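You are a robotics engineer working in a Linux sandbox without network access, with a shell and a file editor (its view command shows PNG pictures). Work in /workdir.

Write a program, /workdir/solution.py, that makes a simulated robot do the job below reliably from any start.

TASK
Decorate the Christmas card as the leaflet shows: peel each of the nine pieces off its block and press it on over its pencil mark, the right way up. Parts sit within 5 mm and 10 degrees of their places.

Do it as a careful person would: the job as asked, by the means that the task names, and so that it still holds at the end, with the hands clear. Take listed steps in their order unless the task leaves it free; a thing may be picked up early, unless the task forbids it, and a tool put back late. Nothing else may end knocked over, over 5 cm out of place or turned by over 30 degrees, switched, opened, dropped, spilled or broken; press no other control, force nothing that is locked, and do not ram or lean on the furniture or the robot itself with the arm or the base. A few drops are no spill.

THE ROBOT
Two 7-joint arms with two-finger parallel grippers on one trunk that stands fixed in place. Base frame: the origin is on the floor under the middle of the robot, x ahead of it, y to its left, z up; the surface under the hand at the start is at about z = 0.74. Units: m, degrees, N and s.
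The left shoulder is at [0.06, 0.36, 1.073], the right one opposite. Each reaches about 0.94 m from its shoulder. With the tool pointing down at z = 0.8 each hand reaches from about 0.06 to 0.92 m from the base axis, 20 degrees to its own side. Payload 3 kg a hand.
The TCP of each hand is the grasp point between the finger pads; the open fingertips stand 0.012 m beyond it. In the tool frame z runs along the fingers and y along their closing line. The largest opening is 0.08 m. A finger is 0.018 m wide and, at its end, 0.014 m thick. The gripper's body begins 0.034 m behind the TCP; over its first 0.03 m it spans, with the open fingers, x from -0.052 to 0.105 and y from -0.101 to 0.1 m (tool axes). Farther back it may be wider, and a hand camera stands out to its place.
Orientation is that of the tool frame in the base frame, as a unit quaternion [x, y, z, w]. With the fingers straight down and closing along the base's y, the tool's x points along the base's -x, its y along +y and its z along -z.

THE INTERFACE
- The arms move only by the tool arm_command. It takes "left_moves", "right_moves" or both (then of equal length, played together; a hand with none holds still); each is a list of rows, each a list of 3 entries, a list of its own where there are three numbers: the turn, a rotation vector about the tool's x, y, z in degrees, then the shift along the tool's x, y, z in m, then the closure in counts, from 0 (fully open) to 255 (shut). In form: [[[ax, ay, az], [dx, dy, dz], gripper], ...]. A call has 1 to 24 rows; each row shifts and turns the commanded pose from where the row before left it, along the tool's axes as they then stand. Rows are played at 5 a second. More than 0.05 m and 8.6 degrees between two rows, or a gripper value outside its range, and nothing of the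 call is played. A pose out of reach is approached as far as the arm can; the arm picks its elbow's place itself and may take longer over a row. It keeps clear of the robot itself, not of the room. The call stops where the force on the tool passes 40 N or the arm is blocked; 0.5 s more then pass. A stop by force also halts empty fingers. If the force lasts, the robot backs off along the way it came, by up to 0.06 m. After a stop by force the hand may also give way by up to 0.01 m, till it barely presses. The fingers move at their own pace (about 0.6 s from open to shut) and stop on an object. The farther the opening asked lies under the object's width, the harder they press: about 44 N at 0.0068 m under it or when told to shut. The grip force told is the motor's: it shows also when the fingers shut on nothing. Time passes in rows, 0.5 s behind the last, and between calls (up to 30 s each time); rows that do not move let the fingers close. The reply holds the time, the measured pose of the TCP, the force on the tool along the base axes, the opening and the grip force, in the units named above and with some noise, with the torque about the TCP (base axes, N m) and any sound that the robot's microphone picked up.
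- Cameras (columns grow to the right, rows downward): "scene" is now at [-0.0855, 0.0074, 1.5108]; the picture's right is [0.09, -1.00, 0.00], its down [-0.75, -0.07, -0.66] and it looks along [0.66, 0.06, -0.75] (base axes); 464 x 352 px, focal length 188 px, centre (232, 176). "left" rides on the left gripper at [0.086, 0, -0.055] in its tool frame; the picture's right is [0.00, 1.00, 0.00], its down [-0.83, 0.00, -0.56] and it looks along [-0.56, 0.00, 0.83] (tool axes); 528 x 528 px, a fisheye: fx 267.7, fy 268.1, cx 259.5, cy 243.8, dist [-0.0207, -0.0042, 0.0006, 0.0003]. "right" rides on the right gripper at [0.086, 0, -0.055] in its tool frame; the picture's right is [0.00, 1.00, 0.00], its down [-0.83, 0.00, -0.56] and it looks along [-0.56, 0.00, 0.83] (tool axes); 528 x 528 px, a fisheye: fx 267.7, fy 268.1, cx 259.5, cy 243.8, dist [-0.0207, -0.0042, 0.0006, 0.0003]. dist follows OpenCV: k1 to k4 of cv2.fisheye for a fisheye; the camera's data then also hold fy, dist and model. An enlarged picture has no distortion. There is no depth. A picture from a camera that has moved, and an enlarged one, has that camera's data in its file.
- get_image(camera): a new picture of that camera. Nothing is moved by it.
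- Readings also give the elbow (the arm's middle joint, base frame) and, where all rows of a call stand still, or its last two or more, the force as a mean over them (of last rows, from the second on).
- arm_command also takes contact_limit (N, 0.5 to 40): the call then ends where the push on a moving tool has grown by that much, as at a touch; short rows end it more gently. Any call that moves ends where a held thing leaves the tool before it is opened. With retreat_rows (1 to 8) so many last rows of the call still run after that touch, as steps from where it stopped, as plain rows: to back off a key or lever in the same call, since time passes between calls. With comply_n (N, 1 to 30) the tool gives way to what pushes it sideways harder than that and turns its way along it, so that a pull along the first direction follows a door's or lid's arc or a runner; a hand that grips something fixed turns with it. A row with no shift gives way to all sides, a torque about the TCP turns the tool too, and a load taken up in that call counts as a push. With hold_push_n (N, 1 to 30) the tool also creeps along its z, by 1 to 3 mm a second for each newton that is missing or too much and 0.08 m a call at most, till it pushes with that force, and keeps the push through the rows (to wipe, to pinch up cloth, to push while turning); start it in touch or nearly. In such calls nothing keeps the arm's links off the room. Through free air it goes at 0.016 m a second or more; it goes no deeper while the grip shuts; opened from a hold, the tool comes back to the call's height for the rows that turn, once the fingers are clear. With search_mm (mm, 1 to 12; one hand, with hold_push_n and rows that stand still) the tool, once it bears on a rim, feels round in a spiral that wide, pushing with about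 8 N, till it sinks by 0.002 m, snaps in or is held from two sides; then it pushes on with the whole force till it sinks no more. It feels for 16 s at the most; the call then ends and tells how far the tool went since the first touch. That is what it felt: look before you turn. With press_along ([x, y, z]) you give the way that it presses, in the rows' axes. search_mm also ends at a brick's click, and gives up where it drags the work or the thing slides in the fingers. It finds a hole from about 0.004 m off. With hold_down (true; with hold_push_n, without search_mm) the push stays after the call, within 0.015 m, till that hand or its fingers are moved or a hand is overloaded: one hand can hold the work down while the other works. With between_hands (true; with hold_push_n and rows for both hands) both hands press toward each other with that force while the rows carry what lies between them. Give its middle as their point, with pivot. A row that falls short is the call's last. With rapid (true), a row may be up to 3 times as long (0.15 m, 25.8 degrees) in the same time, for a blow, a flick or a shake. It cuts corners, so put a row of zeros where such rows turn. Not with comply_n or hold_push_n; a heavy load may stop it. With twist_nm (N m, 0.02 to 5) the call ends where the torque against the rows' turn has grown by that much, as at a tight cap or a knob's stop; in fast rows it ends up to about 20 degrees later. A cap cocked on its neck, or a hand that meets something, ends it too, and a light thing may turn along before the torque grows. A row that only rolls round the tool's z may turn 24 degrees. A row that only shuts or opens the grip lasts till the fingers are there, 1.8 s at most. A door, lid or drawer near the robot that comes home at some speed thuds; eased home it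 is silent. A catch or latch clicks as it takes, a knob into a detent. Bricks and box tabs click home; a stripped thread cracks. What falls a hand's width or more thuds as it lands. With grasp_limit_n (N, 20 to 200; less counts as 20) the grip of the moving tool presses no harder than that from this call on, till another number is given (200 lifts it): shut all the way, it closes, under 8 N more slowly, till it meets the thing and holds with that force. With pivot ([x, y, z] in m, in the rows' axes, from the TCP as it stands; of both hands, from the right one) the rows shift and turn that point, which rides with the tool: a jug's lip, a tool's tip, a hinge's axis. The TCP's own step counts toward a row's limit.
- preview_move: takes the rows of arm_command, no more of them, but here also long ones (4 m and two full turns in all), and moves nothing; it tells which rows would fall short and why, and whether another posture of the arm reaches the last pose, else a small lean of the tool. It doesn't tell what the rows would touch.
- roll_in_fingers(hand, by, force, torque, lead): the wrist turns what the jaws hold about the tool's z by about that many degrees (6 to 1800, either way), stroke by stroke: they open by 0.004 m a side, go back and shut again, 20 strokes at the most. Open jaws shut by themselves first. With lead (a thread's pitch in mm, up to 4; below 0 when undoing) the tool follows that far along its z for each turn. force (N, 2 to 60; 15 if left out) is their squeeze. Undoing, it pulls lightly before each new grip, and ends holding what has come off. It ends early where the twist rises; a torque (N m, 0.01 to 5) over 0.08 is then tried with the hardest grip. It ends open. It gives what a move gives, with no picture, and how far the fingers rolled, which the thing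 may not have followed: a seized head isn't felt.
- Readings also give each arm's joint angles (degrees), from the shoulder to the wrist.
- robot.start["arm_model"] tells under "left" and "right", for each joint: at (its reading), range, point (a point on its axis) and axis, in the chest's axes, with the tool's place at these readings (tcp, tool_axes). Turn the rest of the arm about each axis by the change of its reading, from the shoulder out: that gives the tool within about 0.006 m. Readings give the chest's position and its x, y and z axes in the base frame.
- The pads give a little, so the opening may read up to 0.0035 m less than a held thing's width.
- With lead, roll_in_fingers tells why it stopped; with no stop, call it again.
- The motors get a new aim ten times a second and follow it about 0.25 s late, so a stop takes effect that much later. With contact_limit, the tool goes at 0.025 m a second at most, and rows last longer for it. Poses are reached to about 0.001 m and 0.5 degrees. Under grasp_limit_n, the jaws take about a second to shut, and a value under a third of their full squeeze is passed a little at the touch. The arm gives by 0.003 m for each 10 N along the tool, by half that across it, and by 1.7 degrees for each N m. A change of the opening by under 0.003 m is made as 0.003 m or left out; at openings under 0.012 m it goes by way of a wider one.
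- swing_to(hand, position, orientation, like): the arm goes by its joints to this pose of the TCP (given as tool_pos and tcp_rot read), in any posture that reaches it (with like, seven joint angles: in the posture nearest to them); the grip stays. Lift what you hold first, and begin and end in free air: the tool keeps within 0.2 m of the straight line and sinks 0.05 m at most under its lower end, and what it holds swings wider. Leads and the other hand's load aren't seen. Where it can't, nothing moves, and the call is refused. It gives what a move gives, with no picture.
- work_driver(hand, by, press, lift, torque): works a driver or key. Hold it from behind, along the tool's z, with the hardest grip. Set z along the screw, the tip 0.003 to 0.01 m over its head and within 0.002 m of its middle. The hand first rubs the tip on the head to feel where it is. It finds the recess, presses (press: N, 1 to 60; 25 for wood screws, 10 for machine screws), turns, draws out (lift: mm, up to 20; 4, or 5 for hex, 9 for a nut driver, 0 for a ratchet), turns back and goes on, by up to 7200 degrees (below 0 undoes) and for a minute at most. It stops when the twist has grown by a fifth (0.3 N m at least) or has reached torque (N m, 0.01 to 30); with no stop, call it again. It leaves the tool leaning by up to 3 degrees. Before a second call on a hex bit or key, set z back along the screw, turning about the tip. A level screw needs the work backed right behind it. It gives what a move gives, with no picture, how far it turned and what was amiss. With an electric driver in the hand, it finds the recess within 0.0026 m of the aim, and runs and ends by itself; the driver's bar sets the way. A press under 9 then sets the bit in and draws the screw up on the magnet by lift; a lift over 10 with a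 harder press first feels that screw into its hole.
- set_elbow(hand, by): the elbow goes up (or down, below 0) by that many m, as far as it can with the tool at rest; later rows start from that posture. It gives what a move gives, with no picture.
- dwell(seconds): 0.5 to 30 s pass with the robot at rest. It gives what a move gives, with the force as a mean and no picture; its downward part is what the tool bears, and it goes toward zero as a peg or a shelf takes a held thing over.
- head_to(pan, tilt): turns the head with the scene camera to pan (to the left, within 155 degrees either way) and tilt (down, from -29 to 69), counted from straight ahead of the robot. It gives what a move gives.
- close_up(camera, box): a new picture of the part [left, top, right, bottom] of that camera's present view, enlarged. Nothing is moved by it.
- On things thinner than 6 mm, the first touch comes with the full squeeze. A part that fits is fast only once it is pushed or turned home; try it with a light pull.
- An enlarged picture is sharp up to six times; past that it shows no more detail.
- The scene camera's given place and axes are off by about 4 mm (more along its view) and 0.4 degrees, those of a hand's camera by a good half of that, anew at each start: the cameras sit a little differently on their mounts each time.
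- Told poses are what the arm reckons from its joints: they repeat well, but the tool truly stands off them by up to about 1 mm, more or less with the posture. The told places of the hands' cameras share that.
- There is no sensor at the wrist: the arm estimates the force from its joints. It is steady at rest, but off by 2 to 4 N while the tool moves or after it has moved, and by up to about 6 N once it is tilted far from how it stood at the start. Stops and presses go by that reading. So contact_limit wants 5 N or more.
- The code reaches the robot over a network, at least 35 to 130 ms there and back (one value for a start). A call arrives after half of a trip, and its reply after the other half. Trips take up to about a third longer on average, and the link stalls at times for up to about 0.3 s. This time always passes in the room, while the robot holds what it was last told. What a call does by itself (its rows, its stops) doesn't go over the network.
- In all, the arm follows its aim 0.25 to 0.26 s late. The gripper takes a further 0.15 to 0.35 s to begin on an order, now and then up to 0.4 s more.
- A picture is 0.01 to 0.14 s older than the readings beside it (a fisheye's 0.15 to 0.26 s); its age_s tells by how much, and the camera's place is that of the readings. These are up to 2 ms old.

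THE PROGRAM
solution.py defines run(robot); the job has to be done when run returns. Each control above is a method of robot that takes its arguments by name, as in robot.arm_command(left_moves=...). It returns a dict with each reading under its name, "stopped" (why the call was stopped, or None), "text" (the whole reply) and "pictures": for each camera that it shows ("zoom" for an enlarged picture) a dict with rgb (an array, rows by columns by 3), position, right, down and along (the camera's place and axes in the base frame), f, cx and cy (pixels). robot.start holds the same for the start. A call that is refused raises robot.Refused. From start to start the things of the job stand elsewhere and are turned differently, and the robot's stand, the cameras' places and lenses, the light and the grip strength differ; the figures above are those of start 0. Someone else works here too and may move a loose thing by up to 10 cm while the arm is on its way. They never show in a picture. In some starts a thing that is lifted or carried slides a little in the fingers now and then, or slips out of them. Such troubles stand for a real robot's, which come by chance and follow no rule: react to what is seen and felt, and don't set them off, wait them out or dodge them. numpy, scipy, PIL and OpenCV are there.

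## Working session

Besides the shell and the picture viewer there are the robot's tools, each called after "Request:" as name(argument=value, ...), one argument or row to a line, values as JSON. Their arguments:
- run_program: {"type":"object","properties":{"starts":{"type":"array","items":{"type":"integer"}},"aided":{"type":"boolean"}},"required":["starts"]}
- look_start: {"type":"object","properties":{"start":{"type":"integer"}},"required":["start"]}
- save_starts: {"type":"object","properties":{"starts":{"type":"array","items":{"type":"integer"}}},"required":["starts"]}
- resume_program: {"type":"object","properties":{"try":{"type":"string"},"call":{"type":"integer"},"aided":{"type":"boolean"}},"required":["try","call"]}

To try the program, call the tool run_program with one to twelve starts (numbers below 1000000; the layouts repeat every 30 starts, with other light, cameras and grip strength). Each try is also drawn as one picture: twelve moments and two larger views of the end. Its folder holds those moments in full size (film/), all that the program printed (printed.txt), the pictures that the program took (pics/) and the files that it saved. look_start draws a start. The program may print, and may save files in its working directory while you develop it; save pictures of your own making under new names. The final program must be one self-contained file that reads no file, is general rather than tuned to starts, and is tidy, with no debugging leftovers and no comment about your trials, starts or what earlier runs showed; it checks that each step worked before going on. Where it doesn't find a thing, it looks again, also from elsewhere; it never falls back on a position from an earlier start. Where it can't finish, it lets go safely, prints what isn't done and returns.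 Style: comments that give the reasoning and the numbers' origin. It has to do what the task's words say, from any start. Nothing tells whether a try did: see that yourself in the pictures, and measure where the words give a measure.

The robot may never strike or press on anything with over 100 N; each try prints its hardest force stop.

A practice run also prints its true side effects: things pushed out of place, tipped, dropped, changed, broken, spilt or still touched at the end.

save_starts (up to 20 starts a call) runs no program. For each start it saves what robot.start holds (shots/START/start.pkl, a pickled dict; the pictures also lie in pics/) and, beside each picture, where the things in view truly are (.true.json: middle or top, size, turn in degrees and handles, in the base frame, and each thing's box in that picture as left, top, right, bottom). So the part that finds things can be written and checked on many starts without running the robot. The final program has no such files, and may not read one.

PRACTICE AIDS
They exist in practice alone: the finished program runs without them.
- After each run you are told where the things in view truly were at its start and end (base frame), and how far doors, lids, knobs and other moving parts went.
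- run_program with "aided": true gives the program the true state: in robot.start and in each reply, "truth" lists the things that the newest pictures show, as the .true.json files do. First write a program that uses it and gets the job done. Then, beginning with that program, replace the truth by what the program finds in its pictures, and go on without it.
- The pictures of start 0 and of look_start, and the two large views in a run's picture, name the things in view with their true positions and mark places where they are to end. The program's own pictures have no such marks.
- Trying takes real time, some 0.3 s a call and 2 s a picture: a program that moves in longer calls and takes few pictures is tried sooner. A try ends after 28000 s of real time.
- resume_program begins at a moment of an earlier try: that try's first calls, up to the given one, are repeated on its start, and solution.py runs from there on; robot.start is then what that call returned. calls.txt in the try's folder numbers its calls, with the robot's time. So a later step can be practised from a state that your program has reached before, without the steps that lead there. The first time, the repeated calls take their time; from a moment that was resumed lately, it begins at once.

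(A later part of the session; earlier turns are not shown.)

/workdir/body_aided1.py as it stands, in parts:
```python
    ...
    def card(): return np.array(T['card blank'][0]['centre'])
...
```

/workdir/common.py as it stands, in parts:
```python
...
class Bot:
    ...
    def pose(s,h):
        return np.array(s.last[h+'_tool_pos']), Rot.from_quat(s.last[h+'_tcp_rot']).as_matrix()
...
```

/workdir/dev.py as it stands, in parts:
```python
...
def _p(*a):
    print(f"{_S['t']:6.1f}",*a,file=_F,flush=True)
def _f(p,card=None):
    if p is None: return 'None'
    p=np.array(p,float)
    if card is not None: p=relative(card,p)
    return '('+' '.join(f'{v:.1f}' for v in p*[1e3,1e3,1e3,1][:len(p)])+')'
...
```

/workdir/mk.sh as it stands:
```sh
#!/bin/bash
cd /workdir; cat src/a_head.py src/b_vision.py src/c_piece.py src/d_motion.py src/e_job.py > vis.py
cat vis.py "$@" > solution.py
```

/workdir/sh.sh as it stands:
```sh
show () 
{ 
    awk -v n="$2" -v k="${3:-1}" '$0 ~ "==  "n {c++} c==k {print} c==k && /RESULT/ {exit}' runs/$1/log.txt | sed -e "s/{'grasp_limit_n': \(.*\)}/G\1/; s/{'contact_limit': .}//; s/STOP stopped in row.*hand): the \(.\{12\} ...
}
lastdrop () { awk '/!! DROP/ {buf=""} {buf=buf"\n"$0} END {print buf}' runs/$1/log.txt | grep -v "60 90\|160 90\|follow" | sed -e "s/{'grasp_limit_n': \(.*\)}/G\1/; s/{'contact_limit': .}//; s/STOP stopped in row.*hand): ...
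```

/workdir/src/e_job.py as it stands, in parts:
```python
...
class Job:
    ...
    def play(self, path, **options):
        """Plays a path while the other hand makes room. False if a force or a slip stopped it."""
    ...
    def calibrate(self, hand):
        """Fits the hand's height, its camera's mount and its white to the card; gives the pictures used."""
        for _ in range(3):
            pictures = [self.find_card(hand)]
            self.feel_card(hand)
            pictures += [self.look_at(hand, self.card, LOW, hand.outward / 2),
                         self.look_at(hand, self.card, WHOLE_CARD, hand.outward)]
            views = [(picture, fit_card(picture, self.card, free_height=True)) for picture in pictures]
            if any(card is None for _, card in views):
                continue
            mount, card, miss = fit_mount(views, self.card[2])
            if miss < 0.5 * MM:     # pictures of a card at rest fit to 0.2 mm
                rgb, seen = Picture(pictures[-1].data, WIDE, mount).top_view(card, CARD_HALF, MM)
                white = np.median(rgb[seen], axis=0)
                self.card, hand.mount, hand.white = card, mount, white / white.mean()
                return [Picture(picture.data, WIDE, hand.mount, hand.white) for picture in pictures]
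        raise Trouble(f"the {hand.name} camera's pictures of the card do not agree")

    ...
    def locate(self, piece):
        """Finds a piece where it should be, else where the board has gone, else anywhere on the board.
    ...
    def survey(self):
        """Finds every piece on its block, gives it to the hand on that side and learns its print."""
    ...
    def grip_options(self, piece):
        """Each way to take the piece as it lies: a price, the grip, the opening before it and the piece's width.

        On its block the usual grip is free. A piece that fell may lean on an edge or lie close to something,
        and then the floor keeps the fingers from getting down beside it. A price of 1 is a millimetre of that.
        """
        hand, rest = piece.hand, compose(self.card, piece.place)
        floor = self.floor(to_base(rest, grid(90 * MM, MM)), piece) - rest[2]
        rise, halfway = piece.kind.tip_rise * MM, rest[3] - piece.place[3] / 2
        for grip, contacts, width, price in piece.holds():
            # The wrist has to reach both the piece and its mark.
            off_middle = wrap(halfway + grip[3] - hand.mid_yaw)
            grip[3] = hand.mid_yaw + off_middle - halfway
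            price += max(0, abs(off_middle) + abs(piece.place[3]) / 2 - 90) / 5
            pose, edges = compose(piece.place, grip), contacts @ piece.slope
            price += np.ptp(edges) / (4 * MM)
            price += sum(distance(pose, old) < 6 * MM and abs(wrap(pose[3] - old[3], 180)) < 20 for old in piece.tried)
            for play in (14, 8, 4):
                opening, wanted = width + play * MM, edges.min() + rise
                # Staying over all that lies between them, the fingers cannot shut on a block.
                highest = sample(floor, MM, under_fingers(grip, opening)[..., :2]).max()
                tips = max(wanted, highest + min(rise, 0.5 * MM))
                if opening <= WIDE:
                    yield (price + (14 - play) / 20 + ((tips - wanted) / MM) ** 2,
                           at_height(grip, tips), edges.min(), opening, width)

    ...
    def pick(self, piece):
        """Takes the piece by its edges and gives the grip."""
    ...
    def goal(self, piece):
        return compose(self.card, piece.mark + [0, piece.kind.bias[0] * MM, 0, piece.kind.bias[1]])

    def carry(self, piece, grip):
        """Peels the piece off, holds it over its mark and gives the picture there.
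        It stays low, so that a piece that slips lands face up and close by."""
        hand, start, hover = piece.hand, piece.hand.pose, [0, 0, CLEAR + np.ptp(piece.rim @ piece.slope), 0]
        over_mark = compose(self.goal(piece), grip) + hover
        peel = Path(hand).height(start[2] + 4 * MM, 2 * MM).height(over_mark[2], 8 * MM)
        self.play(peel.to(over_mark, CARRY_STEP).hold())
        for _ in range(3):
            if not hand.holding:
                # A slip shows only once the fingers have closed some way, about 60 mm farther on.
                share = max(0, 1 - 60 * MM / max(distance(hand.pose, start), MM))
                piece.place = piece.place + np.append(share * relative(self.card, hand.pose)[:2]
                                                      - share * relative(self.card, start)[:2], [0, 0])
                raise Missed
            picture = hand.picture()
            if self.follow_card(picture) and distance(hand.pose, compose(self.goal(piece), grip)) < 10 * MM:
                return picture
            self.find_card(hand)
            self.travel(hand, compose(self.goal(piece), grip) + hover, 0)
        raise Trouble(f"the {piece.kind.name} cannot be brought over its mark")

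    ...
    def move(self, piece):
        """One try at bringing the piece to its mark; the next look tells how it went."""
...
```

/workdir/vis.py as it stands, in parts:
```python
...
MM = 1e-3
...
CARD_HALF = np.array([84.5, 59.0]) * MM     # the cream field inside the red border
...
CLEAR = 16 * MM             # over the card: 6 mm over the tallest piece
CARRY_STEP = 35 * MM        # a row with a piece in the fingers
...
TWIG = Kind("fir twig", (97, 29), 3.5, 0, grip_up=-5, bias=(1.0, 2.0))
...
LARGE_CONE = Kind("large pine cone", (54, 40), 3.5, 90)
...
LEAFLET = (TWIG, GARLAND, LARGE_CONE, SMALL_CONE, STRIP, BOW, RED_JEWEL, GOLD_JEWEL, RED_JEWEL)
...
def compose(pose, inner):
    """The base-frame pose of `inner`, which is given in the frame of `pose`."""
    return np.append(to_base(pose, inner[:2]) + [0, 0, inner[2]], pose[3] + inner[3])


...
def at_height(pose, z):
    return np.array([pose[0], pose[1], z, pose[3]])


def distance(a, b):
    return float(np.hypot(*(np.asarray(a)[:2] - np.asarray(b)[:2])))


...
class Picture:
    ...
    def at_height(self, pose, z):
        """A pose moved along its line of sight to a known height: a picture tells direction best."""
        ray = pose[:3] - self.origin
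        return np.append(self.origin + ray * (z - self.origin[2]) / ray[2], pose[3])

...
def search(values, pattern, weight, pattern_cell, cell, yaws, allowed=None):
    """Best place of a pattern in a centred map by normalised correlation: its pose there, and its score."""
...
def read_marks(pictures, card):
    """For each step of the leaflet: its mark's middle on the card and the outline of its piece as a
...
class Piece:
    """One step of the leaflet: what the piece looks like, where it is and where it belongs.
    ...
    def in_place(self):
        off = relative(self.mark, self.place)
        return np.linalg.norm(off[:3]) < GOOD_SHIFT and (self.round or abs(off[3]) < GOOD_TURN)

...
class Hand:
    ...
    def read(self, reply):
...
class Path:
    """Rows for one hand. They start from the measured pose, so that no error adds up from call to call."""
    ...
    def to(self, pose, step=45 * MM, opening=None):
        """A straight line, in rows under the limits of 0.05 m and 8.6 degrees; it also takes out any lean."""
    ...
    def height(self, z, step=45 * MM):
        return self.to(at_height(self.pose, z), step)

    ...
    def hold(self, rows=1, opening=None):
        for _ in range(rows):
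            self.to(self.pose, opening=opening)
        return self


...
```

```bash
cd /workdir; . ./sh.sh; lastdrop 034_start4 30 | tail -18;  lastdrop 034_start2 24 | tail -12; lastdrop 034_start5 34 | tail -22
```

```text
 109.4   find fir twig #23 20 70 -> (12.9 39.3 36.9 4.9) 0.68 0.30s TRUE (34.0 40.6 23.3 0.4) tilt 11
 109.4   find fir twig #23 20 70 -> (12.1 39.1 37.4 4.9) 0.69 0.28s TRUE (34.0 40.6 23.3 0.4) tilt 11
 109.4  true_grip (0.0 0.0 0.0 0.0)
 113.5    play l 9 (2.6 38.9 0.8 17.4)  F [0.1, 1.0, 0.3] w 33.6 0.0  
 115.0    play l 5 (89.9 41.0 63.8 -0.5)  F [-0.2, 1.8, 0.1] w 80.0 0.1 G200 
 115.0   find fir twig #24 10 15 -> (23.9 40.0 1.5 0.3) 0.41 0.10s TRUE (113.6 2.5 37.3 -16.4) tilt 86
 115.0 !! NOT SIGHTED fir twig
 119.8    play l 4 (45.3 -0.8 132.3 -0.7)  F [0.3, 0.5, 0.5] w 80.0 0.1 G200 
 119.8 find_card left (559.0 -38.9 763.7 0.7)
 121.5    play l 4 (89.6 41.0 62.5 -0.3)  F [-1.4, 0.6, 0.6] w 80.0 0.1 G200 
 121.5   find fir twig #26 10 15 -> (25.2 39.5 -0.2 0.1) 0.4 0.10s TRUE (115.8 1.6 36.3 -20.7) tilt 86
 121.5 !! NOT SIGHTED fir twig
 127.6    play l 12 (29.5 -5.5 134.3 -90.8)  F [0.4, 2.7, -0.2] w 80.0 0.0 G200 
 135.9    play l 5 (-1.1 134.3 132.2 -90.7)  F [0.6, 0.6, 1.0] w 80.0 0.1 G200 
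 144.9    play l 6 (-0.7 -46.3 133.0 -90.5)  F [-0.9, 1.9, 0.4] w 80.0 0.1 G200 
 144.9 OUTCOME lost
 153.7    play l 8 (4.4 301.1 99.1 -90.7)  F [0.3, 0.4, -0.1] w 80.0 0.0  
 153.7 END
 152.2    play l 6 (15.1 165.3 -10.1 -63.8)  F [-0.2, 0.9, -1.8] w 32.5 0.0  
 153.5    play l 1 (15.1 164.8 -9.9 -64.0)  F [0.7, 0.3, -1.3] w 6.8 0.0 G20 
 154.2    play l 1 (15.1 164.8 -9.9 -64.0)  F [1.0, 0.4, -1.0] w 3.1 21.0 G20 
 155.0    play l 1 (15.2 165.3 -10.0 -64.0)  F [0.6, 0.2, -1.6] w 3.1 20.9 G20 
 156.2    play l 1 (15.2 165.5 -10.1 -64.0)  F [0.4, 0.6, -0.8] w 32.2 0.1  
 156.2 !! MISSED pick fir twig (27.1 140.3 -4.5 -63.9)
 158.8    play l 10 (88.1 140.0 62.5 -0.0)  F [1.4, 0.5, 0.0] w 80.0 0.1 G200 
 158.8   find fir twig #30 10 15 -> (36.8 139.3 -5.3 -54.9) 0.2 0.08s TRUE (113.9 177.9 47.8 -64.2) tilt 86
 158.8 !! NOT SIGHTED fir twig
 163.8    play l 5 (44.5 -0.4 133.1 -0.5)  F [0.5, 0.4, 0.0] w 80.0 0.2 G200 
 163.8 find_card left (458.7 9.9 764.2 0.2)
 165.8    play l 5 (87.5 140.6 62.1 -0.2)  F [0.1, -0.3, 0.0] w 80.0 0.1 G200 
 217.8  grip (-19.0 0.0 1.3 0.0) at (18.1 164.9 -10.5 -66.2) open 36.5 width 28.5 price 6.7 slope [-2. 32.] 0.15s
 224.1    play l 10 (17.3 165.4 15.7 -66.6)  F [1.7, -0.3, -1.3] w 36.3 0.0 G200 
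 225.9    play l 6 (18.6 165.5 -10.6 -66.1)  F [1.8, -0.9, -0.8] w 36.3 0.1  
 227.2    play l 1 (18.5 165.4 -10.6 -66.1)  F [1.8, -0.9, -0.8] w 3.2 19.7 G20 
 228.1    play l 1 (18.7 165.1 -10.6 -66.2)  F [2.6, -0.6, -0.6] w 3.2 20.3 G20 
 228.9    play l 1 (18.6 165.3 -10.6 -66.1)  F [2.6, -0.6, -0.6] w 3.2 20.2 G20 
 230.2    play l 1 (18.6 165.4 -10.6 -66.1)  F [2.8, 0.3, -0.5] w 36.2 0.1  
 230.2 !! MISSED pick fir twig (25.7 147.5 -3.7 -66.2)
 232.8    play l 10 (84.9 147.1 63.8 -0.2)  F [1.3, 0.1, -0.7] w 80.0 0.0 G200 
 232.8   find fir twig #39 10 15 -> (26.2 156.5 -4.0 -63.2) 0.16 0.08s TRUE (77.0 156.5 51.5 -171.8) tilt 89
 232.8 !! NOT SIGHTED fir twig
 237.6    play l 5 (45.8 0.6 132.7 -0.0)  F [1.2, -1.5, -0.5] w 80.0 0.1 G200 
 237.6 find_card left (460.0 59.6 766.5 -0.2)
 239.6    play l 5 (85.1 148.3 62.4 0.6)  F [0.8, -1.0, -1.8] w 80.0 0.0 G200 
 239.6   find fir twig #41 10 15 -> (25.6 156.9 -5.6 -63.5) 0.16 0.09s TRUE (76.5 157.6 44.5 -170.8) tilt 89
 239.6 !! NOT SIGHTED fir twig
 246.0    play l 12 (25.5 100.9 133.7 -89.8)  F [2.9, -1.6, -1.1] w 80.0 0.1 G200 
 254.4    play l 2 (0.4 133.9 132.1 -89.7)  F [2.2, 0.2, -1.4] w 80.0 0.0 G200 
 263.6    play l 5 (-0.5 -45.9 134.0 -90.0)  F [1.5, -0.2, 1.3] w 80.0 0.0 G200 
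 263.6 OUTCOME lost
 271.4    play l 8 (59.2 301.0 99.7 -90.1)  F [1.0, -1.4, -0.5] w 80.0 0.0  
 271.4 END
```

```bash
cd /workdir; python - <<'EOF'
s=open('src/e_job.py').read()
a=s.index("    def carry(self"); b=s.index("        for _ in range(3):\n            if not hand.holding:")
s=s[:a]+'''    def route(self, piece, grip, hover):
        """The way that peels the piece off and takes it over its mark.

        It stays low, so that a piece that slips lands face up and close by. The twig travels end first over
        the large cone's block: broadside it would roll into a gap where no finger gets at its edges.
        """
        hand, over_mark = piece.hand, compose(self.goal(piece), grip) + hover
        path = Path(hand).height(hand.pose[2] + 4 * MM, 2 * MM).height(over_mark[2], 8 * MM)
        cone = self.pieces[LEAFLET.index(LARGE_CONE)].block
        if piece.kind is TWIG and cone is not None and abs(piece.place[1]) > abs(cone[1]) + 40 * MM:
            for y in (piece.place[1], CARD_HALF[1] * hand.side):
                path.to(compose(compose(self.card, [cone[0], y, 0, hand.outward]), grip) + hover, CARRY_STEP)
        return path.to(over_mark, CARRY_STEP).hold()

    def carry(self, piece, grip):
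        """Brings the piece over its mark and gives the picture there."""
        hand, start, hover = piece.hand, piece.hand.pose, [0, 0, CLEAR + np.ptp(piece.rim @ piece.slope), 0]
        self.play(self.route(piece, grip, hover))
'''+s[b:]
s=s.replace("""            price += np.ptp(edges) / (4 * MM)
""","""            # Squeezed across a lean of over 10 degrees, a piece rolls over and its glue meets a finger.
            price += (np.ptp(edges) / width / 0.08) ** 2
""")
open('src/e_job.py','w').write(s)
EOF
cat > exp_twig.py <<'EOF'

# ---------------- experiment: let one piece fall again and again along its real route
def _decorate(self):
    marks=None
    for hand in self.hands:
        pictures=self.calibrate(hand); marks=marks or read_marks(pictures,self.card)
    self.pieces=[Piece(kind,*mark) for kind,mark in zip(LEAFLET,marks)]; self.survey()
    rng=np.random.default_rng(int(abs(self.card[0]*1e7+self.card[1]*1e8)))
    piece=self.pieces[0]; hand=piece.hand; cone=self.pieces[2].block
    for n in range(8):
        if not self.locate(piece): return
        try: grip=self.pick(piece)
        except Missed: return
        y=rng.uniform(0.065,0.2); a=-90
        at=compose(compose(self.card,[cone[0],y,CLEAR,a]),grip)
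        path=Path(hand).height(hand.pose[2]+4*MM,2*MM).height(at[2],8*MM).to(at+[0,0.035+0.032,0,0],CARRY_STEP).hold()
        path.to(at+[0,0.032,0,0],CARRY_STEP+MM).to(at-[0,0.003,0,0],CARRY_STEP+MM,opening=hand.opening+12*MM).hold(2)
        self.play(path); piece.place=np.array([cone[0],y,0,a]); piece.tried=[]
        _p('!! DROP',piece.kind.name,_f(piece.place)); k=0
        while True:
            if not self.locate(piece): _p('OUTCOME lost',_f(first)); return
            if k==0: first=piece.place
            if piece.in_place(): _p('OUTCOME',k,a,_f(first)); break
            if k==6: _p('OUTCOME stuck',a,_f(first),_f(piece.place)); return
            self.move(piece); k+=1
Job.decorate=_decorate
EOF
./mk.sh dev.py exp_twig.py
```

```text
(no output)
```

Request:
run_program(
  starts=[0,1,2,4],
  aided=true,
)

```text
start 0: the program ran to its end; ended at 314 s after 178 calls; force stops 0; side effects: none; picture: runs/035_start0/film.png
truly, at the start (base frame, m): fir twig middle [0.64, 0.225, 0.761], turned -90.0 degrees; holly garland middle [0.515, -0.175, 0.761], turned -90.0 degrees; large pine cone middle [0.67, 0.155, 0.761], turned -110.0 degrees; small pine cone middle [0.58, 0.155, 0.761], turned -65.0 degrees; greeting strip middle [0.58, -0.175, 0.761], turned -84.0 degrees; wired ribbon bow middle [0.51, 0.19, 0.764], turned -100.0 degrees; red jewel middle [0.655, -0.175, 0.762], turned -90.0 degrees; gold jewel middle [0.655, -0.13, 0.762], turned -90.0 degrees; red jewel middle [0.655, -0.22, 0.762], turned -90.0 degrees; card blank middle [0.61, 0.01, 0.76], turned -90.0 degrees; teal project board middle [0.6, 0.01, 0.751], turned -90.0 degrees; leaflet middle [0.904, 0.024, 0.873], turned -78.0 degrees
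truly, at the end (base frame, m): fir twig middle [0.641, 0.052, 0.763], turned -88.0 degrees; holly garland middle [0.515, -0.175, 0.761], turned -90.0 degrees; large pine cone middle [0.672, 0.155, 0.761], turned -110.0 degrees; small pine cone middle [0.58, 0.155, 0.761], turned -65.0 degrees; greeting strip middle [0.58, -0.175, 0.761], turned -84.0 degrees; red jewel middle [0.655, -0.175, 0.762], turned -90.0 degrees; gold jewel middle [0.655, -0.13, 0.762], turned -90.0 degrees; red jewel middle [0.655, -0.22, 0.762], turned -90.0 degrees; card blank middle [0.61, 0.011, 0.76], turned -90.0 degrees; teal project board middle [0.6, 0.01, 0.751], turned -90.0 degrees; folded red t-shirt middle [0.595, 0.706, 0.771], turned -89.0 degrees; leaflet middle [0.904, 0.024, 0.873], turned -78.0 degrees; folded red t-shirt middle [0.605, 0.71, 0.75], turned -91.0 degrees
Not done: fir twig, holly garland, large pine cone, small pine cone, greeting strip, ribbon bow, red jewel, gold jewel, red jewel

start 1: the program ran to its end; ended at 307 s after 177 calls; force stops 0; side effects: none; picture: runs/035_start1/film.png
truly, at the start (base frame, m): fir twig middle [0.64, 0.275, 0.761], turned -90.0 degrees; holly garland middle [0.515, -0.125, 0.761], turned -90.0 degrees; large pine cone middle [0.67, 0.205, 0.761], turned -110.0 degrees; small pine cone middle [0.58, 0.205, 0.761], turned -65.0 degrees; greeting strip middle [0.58, -0.125, 0.761], turned -84.0 degrees; wired ribbon bow middle [0.51, 0.24, 0.764], turned -100.0 degrees; red jewel middle [0.655, -0.125, 0.762], turned -90.0 degrees; gold jewel middle [0.655, -0.08, 0.762], turned -90.0 degrees; red jewel middle [0.655, -0.17, 0.762], turned -90.0 degrees; card blank middle [0.61, 0.06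, 0.76], turned -90.0 degrees; teal project board middle [0.6, 0.06, 0.751], turned -90.0 degrees; leaflet middle [0.904, 0.117, 0.873], turned -93.0 degrees
truly, at the end (base frame, m): fir twig middle [0.64, 0.102, 0.763], turned -88.0 degrees; holly garland middle [0.515, -0.125, 0.761], turned -90.0 degrees; large pine cone middle [0.67, 0.205, 0.761], turned -110.0 degrees; small pine cone middle [0.58, 0.205, 0.761], turned -65.0 degrees; greeting strip middle [0.58, -0.125, 0.761], turned -84.0 degrees; red jewel middle [0.655, -0.125, 0.762], turned -90.0 degrees; gold jewel middle [0.655, -0.08, 0.762], turned -90.0 degrees; red jewel middle [0.655, -0.17, 0.762], turned -90.0 degrees; card blank middle [0.61, 0.06, 0.76], turned -90.0 degrees; teal project board middle [0.6, 0.06, 0.751], turned -90.0 degrees; leaflet middle [0.904, 0.117, 0.873], turned -93.0 degrees; folded red t-shirt middle [0.595, 0.756, 0.771], turned -89.0 degrees; folded red t-shirt middle [0.605, 0.76, 0.75], turned -91.0 degrees
Not done: fir twig, holly garland, large pine cone, small pine cone, greeting strip, ribbon bow, red jewel, gold jewel, red jewel

start 2: the program ran to its end; ended at 303 s after 182 calls; force stops 0; side effects: none; picture: runs/035_start2/film.png
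truly, at the start (base frame, m): fir twig middle [0.49, 0.225, 0.761], turned -90.0 degrees; holly garland middle [0.365, -0.175, 0.761], turned -90.0 degrees; large pine cone middle [0.52, 0.155, 0.761], turned -110.0 degrees; small pine cone middle [0.43, 0.155, 0.761], turned -65.0 degrees; greeting strip middle [0.43, -0.175, 0.761], turned -84.0 degrees; wired ribbon bow middle [0.36, 0.19, 0.764], turned -100.0 degrees; red jewel middle [0.505, -0.175, 0.762], turned -90.0 degrees; gold jewel middle [0.505, -0.13, 0.762], turned -90.0 degrees; red jewel middle [0.505, -0.22, 0.762], turned -90.0 degrees; card blank middle [0.46, 0.01, 0.76], turned -90.0 degrees; teal project board middle [0.45, 0.01, 0.751], turned -90.0 degrees; leaflet middle [0.751, 0.037, 0.873], turned -87.0 degrees
truly, at the end (base frame, m): fir twig middle [0.49, 0.052, 0.763], turned -88.0 degrees; holly garland middle [0.365, -0.175, 0.761], turned -90.0 degrees; large pine cone middle [0.52, 0.155, 0.761], turned -110.0 degrees; small pine cone middle [0.43, 0.155, 0.761], turned -65.0 degrees; greeting strip middle [0.43, -0.175, 0.761], turned -84.0 degrees; wired ribbon bow middle [0.36, 0.19, 0.764], turned -100.0 degrees; red jewel middle [0.505, -0.175, 0.762], turned -90.0 degrees; gold jewel middle [0.505, -0.13, 0.762], turned -90.0 degrees; red jewel middle [0.505, -0.22, 0.762], turned -90.0 degrees; card blank middle [0.46, 0.01, 0.76], turned -90.0 degrees; teal project board middle [0.45, 0.01, 0.751], turned -90.0 degrees; leaflet middle [0.751, 0.037, 0.873], turned -87.0 degrees; folded red t-shirt middle [0.445, 0.705, 0.771], turned -89.0 degrees; folded red t-shirt middle [0.455, 0.71, 0.75], turned -91.0 degrees
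Not done: fir twig, holly garland, large pine cone, small pine cone, greeting strip, ribbon bow, red jewel, gold jewel, red jewel

start 4: the program ran to its end; ended at 288 s after 173 calls; force stops 0; side effects: none; picture: runs/035_start4/film.png
truly, at the start (base frame, m): fir twig middle [0.59, 0.175, 0.761], turned -90.0 degrees; holly garland middle [0.465, -0.225, 0.761], turned -90.0 degrees; large pine cone middle [0.62, 0.105, 0.761], turned -110.0 degrees; small pine cone middle [0.53, 0.105, 0.761], turned -65.0 degrees; greeting strip middle [0.53, -0.225, 0.761], turned -84.0 degrees; wired ribbon bow middle [0.46, 0.14, 0.764], turned -100.0 degrees; red jewel middle [0.605, -0.225, 0.762], turned -90.0 degrees; gold jewel middle [0.605, -0.18, 0.762], turned -90.0 degrees; red jewel middle [0.605, -0.27, 0.762], turned -90.0 degrees; leaflet middle [0.846, -0.025, 0.873], turned -97.0 degrees; card blank middle [0.56, -0.04, 0.76], turned -90.0 degrees; teal project board middle [0.55, -0.04, 0.751], turned -90.0 degrees
truly, at the end (base frame, m): fir twig middle [0.587, 0.001, 0.763], turned -88.0 degrees; holly garland middle [0.465, -0.225, 0.761], turned -90.0 degrees; large pine cone middle [0.619, 0.105, 0.761], turned -110.0 degrees; small pine cone middle [0.529, 0.105, 0.761], turned -65.0 degrees; greeting strip middle [0.53, -0.225, 0.761], turned -84.0 degrees; wired ribbon bow middle [0.459, 0.14, 0.764], turned -100.0 degrees; red jewel middle [0.605, -0.225, 0.762], turned -90.0 degrees; gold jewel middle [0.605, -0.18, 0.762], turned -90.0 degrees; red jewel middle [0.605, -0.27, 0.762], turned -90.0 degrees; card blank middle [0.56, -0.04, 0.76], turned -90.0 degrees; teal project board middle [0.55, -0.04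, 0.751], turned -90.0 degrees; leaflet middle [0.846, -0.025, 0.873], turned -97.0 degrees; folded red t-shirt middle [0.545, 0.656, 0.771], turned -89.0 degrees; folded red t-shirt middle [0.555, 0.66, 0.75], turned -91.0 degrees
Not done: fir twig, holly garland, large pine cone, small pine cone, greeting strip, ribbon bow, red jewel, gold jewel, red jewel
```

```bash
cd /workdir; grep -h OUTCOME runs/035_start*/log.txt | sort -k6,6n
```

```text
 232.1 OUTCOME 1 -90 (61.6 72.0 -0.6 -89.9)
 160.5 OUTCOME 1 -90 (60.5 75.8 -0.8 -89.8)
 177.9 OUTCOME 1 -90 (60.1 80.9 0.8 -89.9)
 188.6 OUTCOME 1 -90 (59.3 83.3 0.8 -89.8)
 176.2 OUTCOME 1 -90 (59.8 91.1 0.9 -90.3)
 206.0 OUTCOME 1 -90 (60.1 107.4 1.1 -90.0)
 131.3 OUTCOME 1 -90 (59.0 107.8 1.1 -90.7)
 157.7 OUTCOME 1 -90 (59.6 111.3 0.7 -89.4)
 245.9 OUTCOME 1 -90 (58.7 125.1 1.5 -89.7)
 149.3 OUTCOME 1 -90 (60.4 129.8 1.5 -89.1)
 311.5 OUTCOME 1 -90 (59.5 132.1 1.5 -89.3)
 233.9 OUTCOME 1 -90 (60.6 132.3 1.5 -89.8)
 286.2 OUTCOME 1 -90 (59.8 141.9 1.5 -89.6)
 258.9 OUTCOME 1 -90 (59.9 150.2 1.5 -90.4)
 301.3 OUTCOME 1 -90 (60.7 152.3 1.5 -90.0)
 217.5 OUTCOME 1 -90 (59.5 153.5 1.5 -89.2)
 127.3 OUTCOME 1 -90 (59.7 154.6 1.5 -88.7)
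 190.7 OUTCOME 1 -90 (59.2 156.3 1.5 -90.3)
 304.4 OUTCOME 1 -90 (59.7 158.1 1.5 -91.5)
 251.6 OUTCOME 1 -90 (60.5 165.4 1.4 -90.4)
 120.7 OUTCOME 1 -90 (59.5 166.8 1.3 -88.8)
  98.2 OUTCOME 1 -90 (60.5 167.6 1.3 -89.7)
 273.6 OUTCOME 2 -90 (59.6 169.4 1.1 -90.2)
 148.6 OUTCOME 1 -90 (60.4 172.5 1.0 -89.7)
  91.6 OUTCOME 1 -90 (60.9 186.2 0.2 -90.3)
 281.8 OUTCOME 1 -90 (58.4 186.9 0.2 -88.8)
 204.5 OUTCOME 1 -90 (59.3 189.5 0.0 -89.8)
 276.0 OUTCOME 1 -90 (59.2 191.8 -0.1 -89.3)
  93.1 OUTCOME 1 -90 (60.8 196.3 -0.4 -90.2)
 102.0 OUTCOME 1 -90 (59.0 203.0 -0.7 -90.0)
 121.8 OUTCOME 1 -90 (61.3 204.0 -0.8 -90.7)
 221.5 OUTCOME 1 -90 (58.6 210.0 -2.0 -90.0)
```

```bash
cd /workdir; python - <<'EOF'
s=open('src/e_job.py').read()
s=s.replace("abs(piece.place[1]) > abs(cone[1]) + 40 * MM","distance(piece.place, piece.block) < 10 * MM")
open('src/e_job.py','w').write(s)
EOF
cat > exp_jewel.py <<'EOF'

# ---------------- experiment: let a jewel fall at the plinth's edge
def _tilt(self,piece):
    p=compose(self.card,piece.place)
    ts=[t for t in _S['truth'] if t['name'].endswith(piece.kind.name)]
    return min(ts,key=lambda t:distance(t['centre'],p))['tilt']
def _decorate(self):
    marks=None
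    for hand in self.hands:
        pictures=self.calibrate(hand); marks=marks or read_marks(pictures,self.card)
    self.pieces=[Piece(kind,*mark) for kind,mark in zip(LEAFLET,marks)]; self.survey()
    rng=np.random.default_rng(int(abs(self.card[0]*1e7+self.card[1]*1e8)))
    piece=self.pieces[int(rng.choice([6,7]))]; hand=piece.hand; what=None
    for n in range(36):
        if not self.locate(piece): _p('OUTCOME lost',what); return
        tilt=_tilt(self,piece); piece.tried=[]
        if what: _p('OUTCOME',*what,'tilt',tilt,_f(piece.place),f'#{len(_LOG)-1}')
        try: grip=self.pick(piece)
        except Missed: what=('missed',); continue
        path=Path(hand).height(hand.pose[2]+4*MM,2*MM).height(self.card[2]+CLEAR,8*MM)
        if tilt<60:
            y=-0.094+rng.uniform(-0.015,0.015); h=rng.choice([16,8]); what=('drop',h,round(y*1e3))
            at=compose(compose(self.card,[0.005,y,h*MM,0]),grip)
            path.to(at-[0,0.035+0.03,0,0],CARRY_STEP).hold()
            path.to(at-[0,0.03,0,0],CARRY_STEP+MM).to(at+[0,0.005,0,0],CARRY_STEP+MM,opening=hand.opening+12*MM).hold(2)
        else:
            y=-0.094-rng.uniform(0.001,0.005); h=rng.choice([2,8,16]); what=('tumble',h,round(y*1e3,1))
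            at=compose(compose(self.card,[0.005,y,h*MM,0]),grip)
            path.to(at_height(at,path.pose[2]),CARRY_STEP).to(at).hold().hold(3,opening=hand.opening+12*MM)
        self.play(path); piece.place=np.array([0.005,y,-0.002,0])
Job.decorate=_decorate
EOF
./mk.sh dev.py exp_jewel.py
```

```text
(no output)
```

Request:
run_program(
  starts=[0,1,2,3,4,5],
  aided=true,
)

```text
start 0: the program ran to its end; ended at 170 s after 112 calls; force stops 0; side effects: xc jewel is still touched; picture: runs/036_start0/film.png
truly, at the start (base frame, m): fir twig middle [0.64, 0.225, 0.761], turned -90.0 degrees; holly garland middle [0.515, -0.175, 0.761], turned -90.0 degrees; large pine cone middle [0.67, 0.155, 0.761], turned -110.0 degrees; small pine cone middle [0.58, 0.155, 0.761], turned -65.0 degrees; greeting strip middle [0.58, -0.175, 0.761], turned -84.0 degrees; wired ribbon bow middle [0.51, 0.19, 0.764], turned -100.0 degrees; red jewel middle [0.655, -0.175, 0.762], turned -90.0 degrees; gold jewel middle [0.655, -0.13, 0.762], turned -90.0 degrees; red jewel middle [0.655, -0.22, 0.762], turned -90.0 degrees; card blank middle [0.61, 0.01, 0.76], turned -90.0 degrees; teal project board middle [0.6, 0.01, 0.751], turned -90.0 degrees; leaflet middle [0.904, 0.024, 0.873], turned -78.0 degrees
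truly, at the end (base frame, m): fir twig middle [0.64, 0.225, 0.761], turned -90.0 degrees; holly garland middle [0.515, -0.175, 0.761], turned -90.0 degrees; large pine cone middle [0.67, 0.155, 0.761], turned -110.0 degrees; small pine cone middle [0.58, 0.155, 0.761], turned -65.0 degrees; greeting strip middle [0.58, -0.175, 0.761], turned -84.0 degrees; wired ribbon bow middle [0.51, 0.19, 0.764], turned -100.0 degrees; red jewel middle [0.655, -0.175, 0.762], turned -90.0 degrees; gold jewel middle [0.655, -0.13, 0.762], turned -90.0 degrees; red jewel middle [0.578, -0.292, 0.863], turned 165.0 degrees; card blank middle [0.61, 0.01, 0.76], turned -90.0 degrees; teal project board middle [0.6, 0.01, 0.751], turned -90.0 degrees; leaflet middle [0.904, 0.024, 0.873], turned -78.0 degrees; folded red t-shirt middle [0.595, 0.706, 0.771], turned -89.0 degrees; folded red t-shirt middle [0.605, 0.71, 0.75], turned -91.0 degrees
Not done: fir twig, holly garland, large pine cone, small pine cone, greeting strip, ribbon bow, red jewel, gold jewel, red jewel

start 1: the program ran to its end; ended at 164 s after 109 calls; force stops 0; side effects: xc jewel is still touched; picture: runs/036_start1/film.png
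truly, at the start (base frame, m): fir twig middle [0.64, 0.275, 0.761], turned -90.0 degrees; holly garland middle [0.515, -0.125, 0.761], turned -90.0 degrees; large pine cone middle [0.67, 0.205, 0.761], turned -110.0 degrees; small pine cone middle [0.58, 0.205, 0.761], turned -65.0 degrees; greeting strip middle [0.58, -0.125, 0.761], turned -84.0 degrees; wired ribbon bow middle [0.51, 0.24, 0.764], turned -100.0 degrees; red jewel middle [0.655, -0.125, 0.762], turned -90.0 degrees; gold jewel middle [0.655, -0.08, 0.762], turned -90.0 degrees; red jewel middle [0.655, -0.17, 0.762], turned -90.0 degrees; card blank middle [0.61, 0.06, 0.76], turned -90.0 degrees; teal project board middle [0.6, 0.06, 0.751], turned -90.0 degrees; leaflet middle [0.904, 0.117, 0.873], turned -93.0 degrees
truly, at the end (base frame, m): fir twig middle [0.64, 0.275, 0.761], turned -90.0 degrees; holly garland middle [0.515, -0.125, 0.761], turned -90.0 degrees; large pine cone middle [0.67, 0.205, 0.761], turned -110.0 degrees; small pine cone middle [0.58, 0.205, 0.761], turned -65.0 degrees; greeting strip middle [0.58, -0.125, 0.761], turned -84.0 degrees; wired ribbon bow middle [0.51, 0.24, 0.764], turned -100.0 degrees; red jewel middle [0.577, -0.239, 0.864], turned 75.0 degrees; gold jewel middle [0.655, -0.08, 0.762], turned -90.0 degrees; red jewel middle [0.655, -0.17, 0.762], turned -90.0 degrees; card blank middle [0.61, 0.06, 0.76], turned -90.0 degrees; teal project board middle [0.6, 0.06, 0.751], turned -90.0 degrees; leaflet middle [0.904, 0.117, 0.873], turned -93.0 degrees; folded red t-shirt middle [0.595, 0.756, 0.771], turned -89.0 degrees; folded red t-shirt middle [0.605, 0.76, 0.75], turned -91.0 degrees
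Not done: fir twig, holly garland, large pine cone, small pine cone, greeting strip, ribbon bow, red jewel, gold jewel, red jewel

start 2: the program ran to its end; ended at 149 s after 107 calls; force stops 0; side effects: none; picture: runs/036_start2/film.png
truly, at the start (base frame, m): fir twig middle [0.49, 0.225, 0.761], turned -90.0 degrees; holly garland middle [0.365, -0.175, 0.761], turned -90.0 degrees; large pine cone middle [0.52, 0.155, 0.761], turned -110.0 degrees; small pine cone middle [0.43, 0.155, 0.761], turned -65.0 degrees; greeting strip middle [0.43, -0.175, 0.761], turned -84.0 degrees; wired ribbon bow middle [0.36, 0.19, 0.764], turned -100.0 degrees; red jewel middle [0.505, -0.175, 0.762], turned -90.0 degrees; gold jewel middle [0.505, -0.13, 0.762], turned -90.0 degrees; red jewel middle [0.505, -0.22, 0.762], turned -90.0 degrees; card blank middle [0.46, 0.01, 0.76], turned -90.0 degrees; teal project board middle [0.45, 0.01, 0.751], turned -90.0 degrees; leaflet middle [0.751, 0.037, 0.873], turned -87.0 degrees
truly, at the end (base frame, m): fir twig middle [0.49, 0.225, 0.761], turned -90.0 degrees; holly garland middle [0.366, -0.175, 0.761], turned -90.0 degrees; large pine cone middle [0.52, 0.155, 0.761], turned -110.0 degrees; small pine cone middle [0.43, 0.155, 0.761], turned -65.0 degrees; greeting strip middle [0.431, -0.175, 0.761], turned -84.0 degrees; wired ribbon bow middle [0.36, 0.19, 0.764], turned -100.0 degrees; red jewel middle [0.506, -0.175, 0.762], turned -90.0 degrees; gold jewel middle [0.506, -0.13, 0.762], turned -90.0 degrees; red jewel middle [0.475, -0.089, 0.756], turned 172.0 degrees; card blank middle [0.461, 0.01, 0.76], turned -90.0 degrees; teal project board middle [0.45, 0.01,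 0.751], turned -90.0 degrees; leaflet middle [0.751, 0.037, 0.873], turned -87.0 degrees; folded red t-shirt middle [0.445, 0.705, 0.771], turned -89.0 degrees; folded red t-shirt middle [0.455, 0.71, 0.75], turned -91.0 degrees
Not done: fir twig, holly garland, large pine cone, small pine cone, greeting strip, ribbon bow, red jewel, gold jewel, red jewel

start 3: the program ran to its end; ended at 253 s after 177 calls; force stops 0; side effects: none; picture: runs/036_start3/film.png
truly, at the start (base frame, m): fir twig middle [0.54, 0.225, 0.761], turned -90.0 degrees; holly garland middle [0.415, -0.175, 0.761], turned -90.0 degrees; large pine cone middle [0.57, 0.155, 0.761], turned -110.0 degrees; small pine cone middle [0.48, 0.155, 0.761], turned -65.0 degrees; greeting strip middle [0.48, -0.175, 0.761], turned -84.0 degrees; wired ribbon bow middle [0.41, 0.19, 0.764], turned -100.0 degrees; red jewel middle [0.555, -0.175, 0.762], turned -90.0 degrees; gold jewel middle [0.555, -0.13, 0.762], turned -90.0 degrees; red jewel middle [0.555, -0.22, 0.762], turned -90.0 degrees; card blank middle [0.51, 0.01, 0.76], turned -90.0 degrees; leaflet middle [0.802, 0.017, 0.873], turned -93.0 degrees; teal project board middle [0.5, 0.01, 0.751], turned -90.0 degrees
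truly, at the end (base frame, m): fir twig middle [0.54, 0.225, 0.761], turned -90.0 degrees; holly garland middle [0.414, -0.175, 0.761], turned -90.0 degrees; large pine cone middle [0.57, 0.155, 0.761], turned -110.0 degrees; small pine cone middle [0.48, 0.155, 0.761], turned -65.0 degrees; greeting strip middle [0.479, -0.175, 0.761], turned -84.0 degrees; wired ribbon bow middle [0.409, 0.19, 0.764], turned -100.0 degrees; red jewel middle [0.554, -0.175, 0.762], turned -90.0 degrees; gold jewel middle [0.554, -0.13, 0.762], turned -90.0 degrees; red jewel middle [0.514, -0.108, 0.756], turned 8.0 degrees; card blank middle [0.51, 0.01, 0.76], turned -90.0 degrees; teal project board middle [0.499, 0.01, 0.751], turned -90.0 degrees; leaflet middle [0.802, 0.017, 0.873], turned -93.0 degrees; folded red t-shirt middle [0.495, 0.705, 0.771], turned -89.0 degrees; folded red t-shirt middle [0.505, 0.709, 0.75], turned -91.0 degrees
Not done: fir twig, holly garland, large pine cone, small pine cone, greeting strip, ribbon bow, red jewel, gold jewel, red jewel

start 4: the program ran to its end; ended at 348 s after 240 calls; force stops 1, the hardest at 40 N; side effects: xc jewel is still touched; picture: runs/036_start4/film.png
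truly, at the start (base frame, m): fir twig middle [0.59, 0.175, 0.761], turned -90.0 degrees; holly garland middle [0.465, -0.225, 0.761], turned -90.0 degrees; large pine cone middle [0.62, 0.105, 0.761], turned -110.0 degrees; small pine cone middle [0.53, 0.105, 0.761], turned -65.0 degrees; greeting strip middle [0.53, -0.225, 0.761], turned -84.0 degrees; wired ribbon bow middle [0.46, 0.14, 0.764], turned -100.0 degrees; red jewel middle [0.605, -0.225, 0.762], turned -90.0 degrees; gold jewel middle [0.605, -0.18, 0.762], turned -90.0 degrees; red jewel middle [0.605, -0.27, 0.762], turned -90.0 degrees; leaflet middle [0.846, -0.025, 0.873], turned -97.0 degrees; card blank middle [0.56, -0.04, 0.76], turned -90.0 degrees; teal project board middle [0.55, -0.04, 0.751], turned -90.0 degrees
truly, at the end (base frame, m): fir twig middle [0.59, 0.175, 0.761], turned -90.0 degrees; holly garland middle [0.465, -0.225, 0.761], turned -90.0 degrees; large pine cone middle [0.62, 0.105, 0.761], turned -110.0 degrees; small pine cone middle [0.53, 0.105, 0.761], turned -65.0 degrees; greeting strip middle [0.53, -0.225, 0.761], turned -84.0 degrees; wired ribbon bow middle [0.46, 0.14, 0.764], turned -100.0 degrees; red jewel middle [0.605, -0.225, 0.762], turned -90.0 degrees; gold jewel middle [0.525, -0.342, 0.863], turned -135.0 degrees; red jewel middle [0.605, -0.27, 0.762], turned -90.0 degrees; card blank middle [0.561, -0.039, 0.76], turned -90.0 degrees; teal project board middle [0.55, -0.04, 0.751], turned -90.0 degrees; leaflet middle [0.846, -0.025, 0.873], turned -97.0 degrees; folded red t-shirt middle [0.545, 0.656, 0.771], turned -89.0 degrees; folded red t-shirt middle [0.555, 0.66, 0.75], turned -91.0 degrees
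Not done: fir twig, holly garland, large pine cone, small pine cone, greeting strip, ribbon bow, red jewel, gold jewel, red jewel

start 5: the program ran to its end; ended at 427 s after 265 calls; force stops 0; side effects: none; picture: runs/036_start5/film.png
truly, at the start (base frame, m): fir twig middle [0.49, 0.275, 0.761], turned -90.0 degrees; holly garland middle [0.365, -0.125, 0.761], turned -90.0 degrees; large pine cone middle [0.52, 0.205, 0.761], turned -110.0 degrees; small pine cone middle [0.43, 0.205, 0.761], turned -65.0 degrees; greeting strip middle [0.43, -0.125, 0.761], turned -84.0 degrees; wired ribbon bow middle [0.36, 0.24, 0.764], turned -100.0 degrees; red jewel middle [0.505, -0.125, 0.762], turned -90.0 degrees; gold jewel middle [0.505, -0.08, 0.762], turned -90.0 degrees; red jewel middle [0.505, -0.17, 0.762], turned -90.0 degrees; card blank middle [0.46, 0.06, 0.76], turned -90.0 degrees; teal project board middle [0.45, 0.06, 0.751], turned -90.0 degrees; leaflet middle [0.757, 0.051, 0.873], turned -86.0 degrees
truly, at the end (base frame, m): fir twig middle [0.491, 0.275, 0.761], turned -90.0 degrees; holly garland middle [0.367, -0.125, 0.761], turned -90.0 degrees; large pine cone middle [0.521, 0.205, 0.761], turned -110.0 degrees; small pine cone middle [0.431, 0.205, 0.761], turned -65.0 degrees; greeting strip middle [0.432, -0.125, 0.761], turned -84.0 degrees; wired ribbon bow middle [0.361, 0.24, 0.764], turned -100.0 degrees; red jewel middle [0.468, -0.063, 0.753], turned -77.0 degrees; gold jewel middle [0.507, -0.08, 0.762], turned -90.0 degrees; red jewel middle [0.508, -0.17, 0.762], turned -90.0 degrees; card blank middle [0.462, 0.06, 0.76], turned -90.0 degrees; teal project board middle [0.452, 0.06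, 0.751], turned -90.0 degrees; leaflet middle [0.757, 0.051, 0.873], turned -86.0 degrees; folded red t-shirt middle [0.445, 0.755, 0.771], turned -89.0 degrees; folded red t-shirt middle [0.455, 0.76, 0.75], turned -91.0 degrees
Not done: fir twig, holly garland, large pine cone, small pine cone, greeting strip, ribbon bow, red jewel, gold jewel, red jewel
```

```bash
cd /workdir; for s in 0 1 2 3 4 5; do grep -h OUTCOME runs/036_start$s/log.txt | awk '{printf "%s %s %s t%s y%s | ", substr($3,1,4),$4,$5,$7,$9}'; echo; echo; done
```

```text
drop 8 -84 t0 y-83.9 | drop 8 -89 t0 y-109.6 | drop 16 -107 t0 y-127.9 | drop 8 -99 t0 y-126.3 | drop 8 -98 t180 y-106.2 | tumb 16 -98.4 t180 y-168.5 | lost ('tumble', np.int64(16), t y | 

drop 16 -89 t0 y-88.5 | drop 16 -88 t0 y-80.5 | drop 8 -102 t0 y-112.4 | drop 16 -84 t0 y-95.2 | drop 16 -92 t180 y-110.8 | tumb 2 -95.6 t180 y-102.9 | lost ('tumble', np.int64(2), t y | 

drop 8 -103 t0 y-127.8 | miss tilt 0 t-132.9 y0.0) | drop 8 -102 t0 y-102.2 | drop 16 -96 t180 y-105.7 | tumb 8 -97.4 t0 y-108.8 | drop 8 -81 t0 y-75.1 | lost ('drop', np.int64(8), t y | 

drop 8 -83 t0 y-92.6 | drop 8 -109 t0 y-103.7 | drop 16 -95 t0 y-89.3 | drop 8 -102 t0 y-108.2 | drop 8 -84 t0 y-77.6 | drop 16 -101 t0 y-93.2 | drop 16 -95 t0 y-90.3 | drop 8 -90 t0 y-88.8 | drop 8 -94 t0 y-92.7 | drop 8 -105 t0 y-135.2 | drop 8 -104 t0 y-120.0 | drop 16 -89 t0 y-83.9 | drop 8 -86 t0 y-104.3 | drop 8 -94 t180 y-103.7 | tumb 2 -95.7 t180 y-101.9 | tumb 8 -97.1 t0 y-147.3 | drop 16 -99 t0 y-123.8 | lost ('drop', np.int64(16), t y | 

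drop 16 -103 t180 y-105.0 | tumb 2 -98.8 t0 y-111.8 | drop 8 -106 t0 y-107.6 | drop 8 -85 t0 y-79.1 | drop 8 -86 t0 y-82.6 | drop 8 -93 t0 y-88.5 | drop 8 -80 t0 y-78.6 | drop 16 -97 t0 y-96.1 | drop 16 -83 t0 y-79.7 | drop 16 -105 t0 y-108.5 | drop 16 -82 t0 y-87.7 | drop 8 -106 t0 y-107.7 | drop 8 -82 t0 y-90.6 | drop 8 -107 t0 y-128.7 | drop 16 -83 t0 y-86.2 | drop 16 -93 t180 y-106.8 | tumb 2 -98.6 t180 y-105.3 | tumb 16 -98.9 t0 y-123.6 | drop 16 -104 t0 y-125.6 | drop 16 -98 t0 y-105.7 | drop 16 -81 t180 y-141.8 | tumb 8 -97.1 t0 y-112.7 | drop 16 -87 t0 y-88.2 | drop 8 -95 t180 y-107.3 | tumb 16 -97.6 t180 y-126.0 | lost ('tumble', np.int64(8), t y | 

drop 16 -100 t0 y-93.3 | drop 16 -107 t0 y-118.2 | drop 8 -92 t0 y-88.9 | drop 8 -92 t0 y-121.6 | drop 8 -89 t0 y-93.0 | drop 16 -108 t0 y-104.1 | drop 8 -104 t0 y-109.6 | drop 16 -105 t0 y-119.8 | drop 16 -79 t0 y-73.5 | drop 16 -79 t0 y-91.3 | drop 8 -82 t0 y-79.1 | drop 8 -102 t0 y-101.0 | drop 8 -99 t0 y-119.5 | drop 8 -96 t0 y-109.0 | drop 16 -105 t0 y-101.5 | drop 8 -91 t0 y-89.8 | drop 16 -93 t0 y-102.0 | drop 16 -99 t0 y-160.0 | drop 8 -80 t0 y-74.8 | drop 8 -105 t180 y-109.0 | tumb 16 -95.4 t0 y-118.2 | drop 16 -97 t0 y-92.4 | drop 8 -96 t0 y-94.1 | drop 8 -88 t0 y-82.9 | drop 16 -91 t0 y-87.3 | drop 8 -107 t0 y-107.6 | drop 16 -83 t0 y-82.4 | drop 8 -90 t0 y-121.0 | drop 8 -90 t180 y-111.1 | tumb 2 -98.2 t180 y-101.4 | tumb 2 -98.7 t0 y-119.3 | drop 16 -96 t0 y-103.2 | drop 16 -90 t0 y-86.9 | drop 8 -89 t0 y-90.1 | drop 16 -80 t0 y-73.5 | 
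```

```bash
cd /workdir; ls runs/036_start0 runs/036_start0/film | head -30; cat > t13.py <<'EOF'
import re,glob,collections,numpy as np
W=collections.defaultdict(list)
for d in sorted(glob.glob('runs/03[1-6]_start*')):
    T=open(d+'/log.txt').read().split('\n'); name=None; w=None; last=None
    for i,l in enumerate(T):
        m=re.search(r'find (.*) #',l)
        if m: name=m[1]
        m=re.search(r' grip \((.*?)\).*width (\S+)',l)
        if m: w=float(m[2]); g=np.array(m[1].split(),float); last=None; continue
        if w and "'grasp_limit_n': 20}" in l: last=float(re.search(r' w (\S+)',l)[1]); continue
        if w and last is not None:
            nxt='\n'.join(T[i:i+3]); ok='MISSED' not in nxt
            W[name,ok].append(round(last-w,1)); w=None
for k in sorted(W): 
    v=np.array(W[k]); print(k,len(v),np.percentile(v,[0,5,50,95,100]).round(1), sorted(v)[:6] if k[1] else sorted(v)[-8:])
EOF
python t13.py | sed 's/np.float64//g'
```

```text
runs/036_start0:
calls.txt
film
film.png
log.pkl
log.txt
pics
printed.txt
solution.py

runs/036_start0/film:
00_0s.png
01_11s.png
02_26s.png
03_51s.png
04_61s.png
05_72s.png
06_92s.png
07_104s.png
08_117s.png
09_132s.png
10_157s.png
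11_170s.png
('fir twig', False) 42 [-53.2 -52.5 -32.3  -2.3   1. ] [(-13.8), (-8.3), (-7.6), (-5.9), (-5.3), (-2.1), (-1.4), (1.0)]
('fir twig', True) 144 [-20.4  -0.6  -0.2   0.4   0.8] [(-20.4), (-17.8), (-1.1), (-1.1), (-0.9), (-0.7)]
('gold jewel', False) 3 [-11.4 -11.4 -11.   -0.8   0.3] [(-11.4), (-11.0), (0.3)]
('gold jewel', True) 61 [-1.  -0.6 -0.4  0.   0.7] [(-1.0), (-1.0), (-0.7), (-0.6), (-0.5), (-0.4)]
('greeting strip', False) 3 [0.1 0.1 0.4 2.  2.2] [(0.1), (0.4), (2.2)]
('greeting strip', True) 28 [-0.5 -0.5  0.   0.8  0.9] [(-0.5), (-0.5), (-0.4), (-0.4), (-0.4), (-0.3)]
('holly garland', False) 8 [-2.8 -2.   0.2  0.5  0.5] [(-2.8), (-0.4), (0.1), (0.1), (0.3), (0.3), (0.5), (0.5)]
('holly garland', True) 27 [-1.1 -0.9 -0.2  0.1  0.3] [(-1.1), (-1.0), (-0.8), (-0.7), (-0.6), (-0.6)]
('large pine cone', False) 22 [-52.5 -52.5 -39.3   0.3   0.4] [(-33.6), (-0.1), (0.0), (0.1), (0.3), (0.3), (0.3), (0.4)]
('large pine cone', True) 27 [-6.6 -3.3 -0.1  0.2  0.4] [(-6.6), (-4.3), (-0.9), (-0.9), (-0.8), (-0.7)]
('red jewel', False) 29 [-11.5 -11.2  -7.3   0.3   2.5] [(-2.6), (-2.6), (-2.5), (-0.2), (0.0), (0.0), (0.5), (2.5)]
('red jewel', True) 129 [-0.9 -0.6 -0.3  0.   0.4] [(-0.9), (-0.9), (-0.9), (-0.9), (-0.7), (-0.7)]
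('ribbon bow', False) 16 [-31.8 -23.3 -18.8  -5.3  -3. ] [(-18.7), (-18.7), (-18.7), (-18.5), (-18.2), (-16.7), (-6.1), (-3.0)]
('ribbon bow', True) 28 [-3.6 -3.1 -0.9 -0.6 -0.4] [(-3.6), (-3.6), (-2.1), (-1.9), (-1.1), (-1.0)]
('small pine cone', False) 8 [-5.7 -5.  -2.   0.4  1.5] [(-5.7), (-3.6), (-2.7), (-2.0), (-2.0), (-1.7), (-1.6), (1.5)]
('small pine cone', True) 30 [-1.3 -0.6 -0.2  0.6  0.8] [(-1.3), (-0.6), (-0.6), (-0.5), (-0.5), (-0.4)]
```

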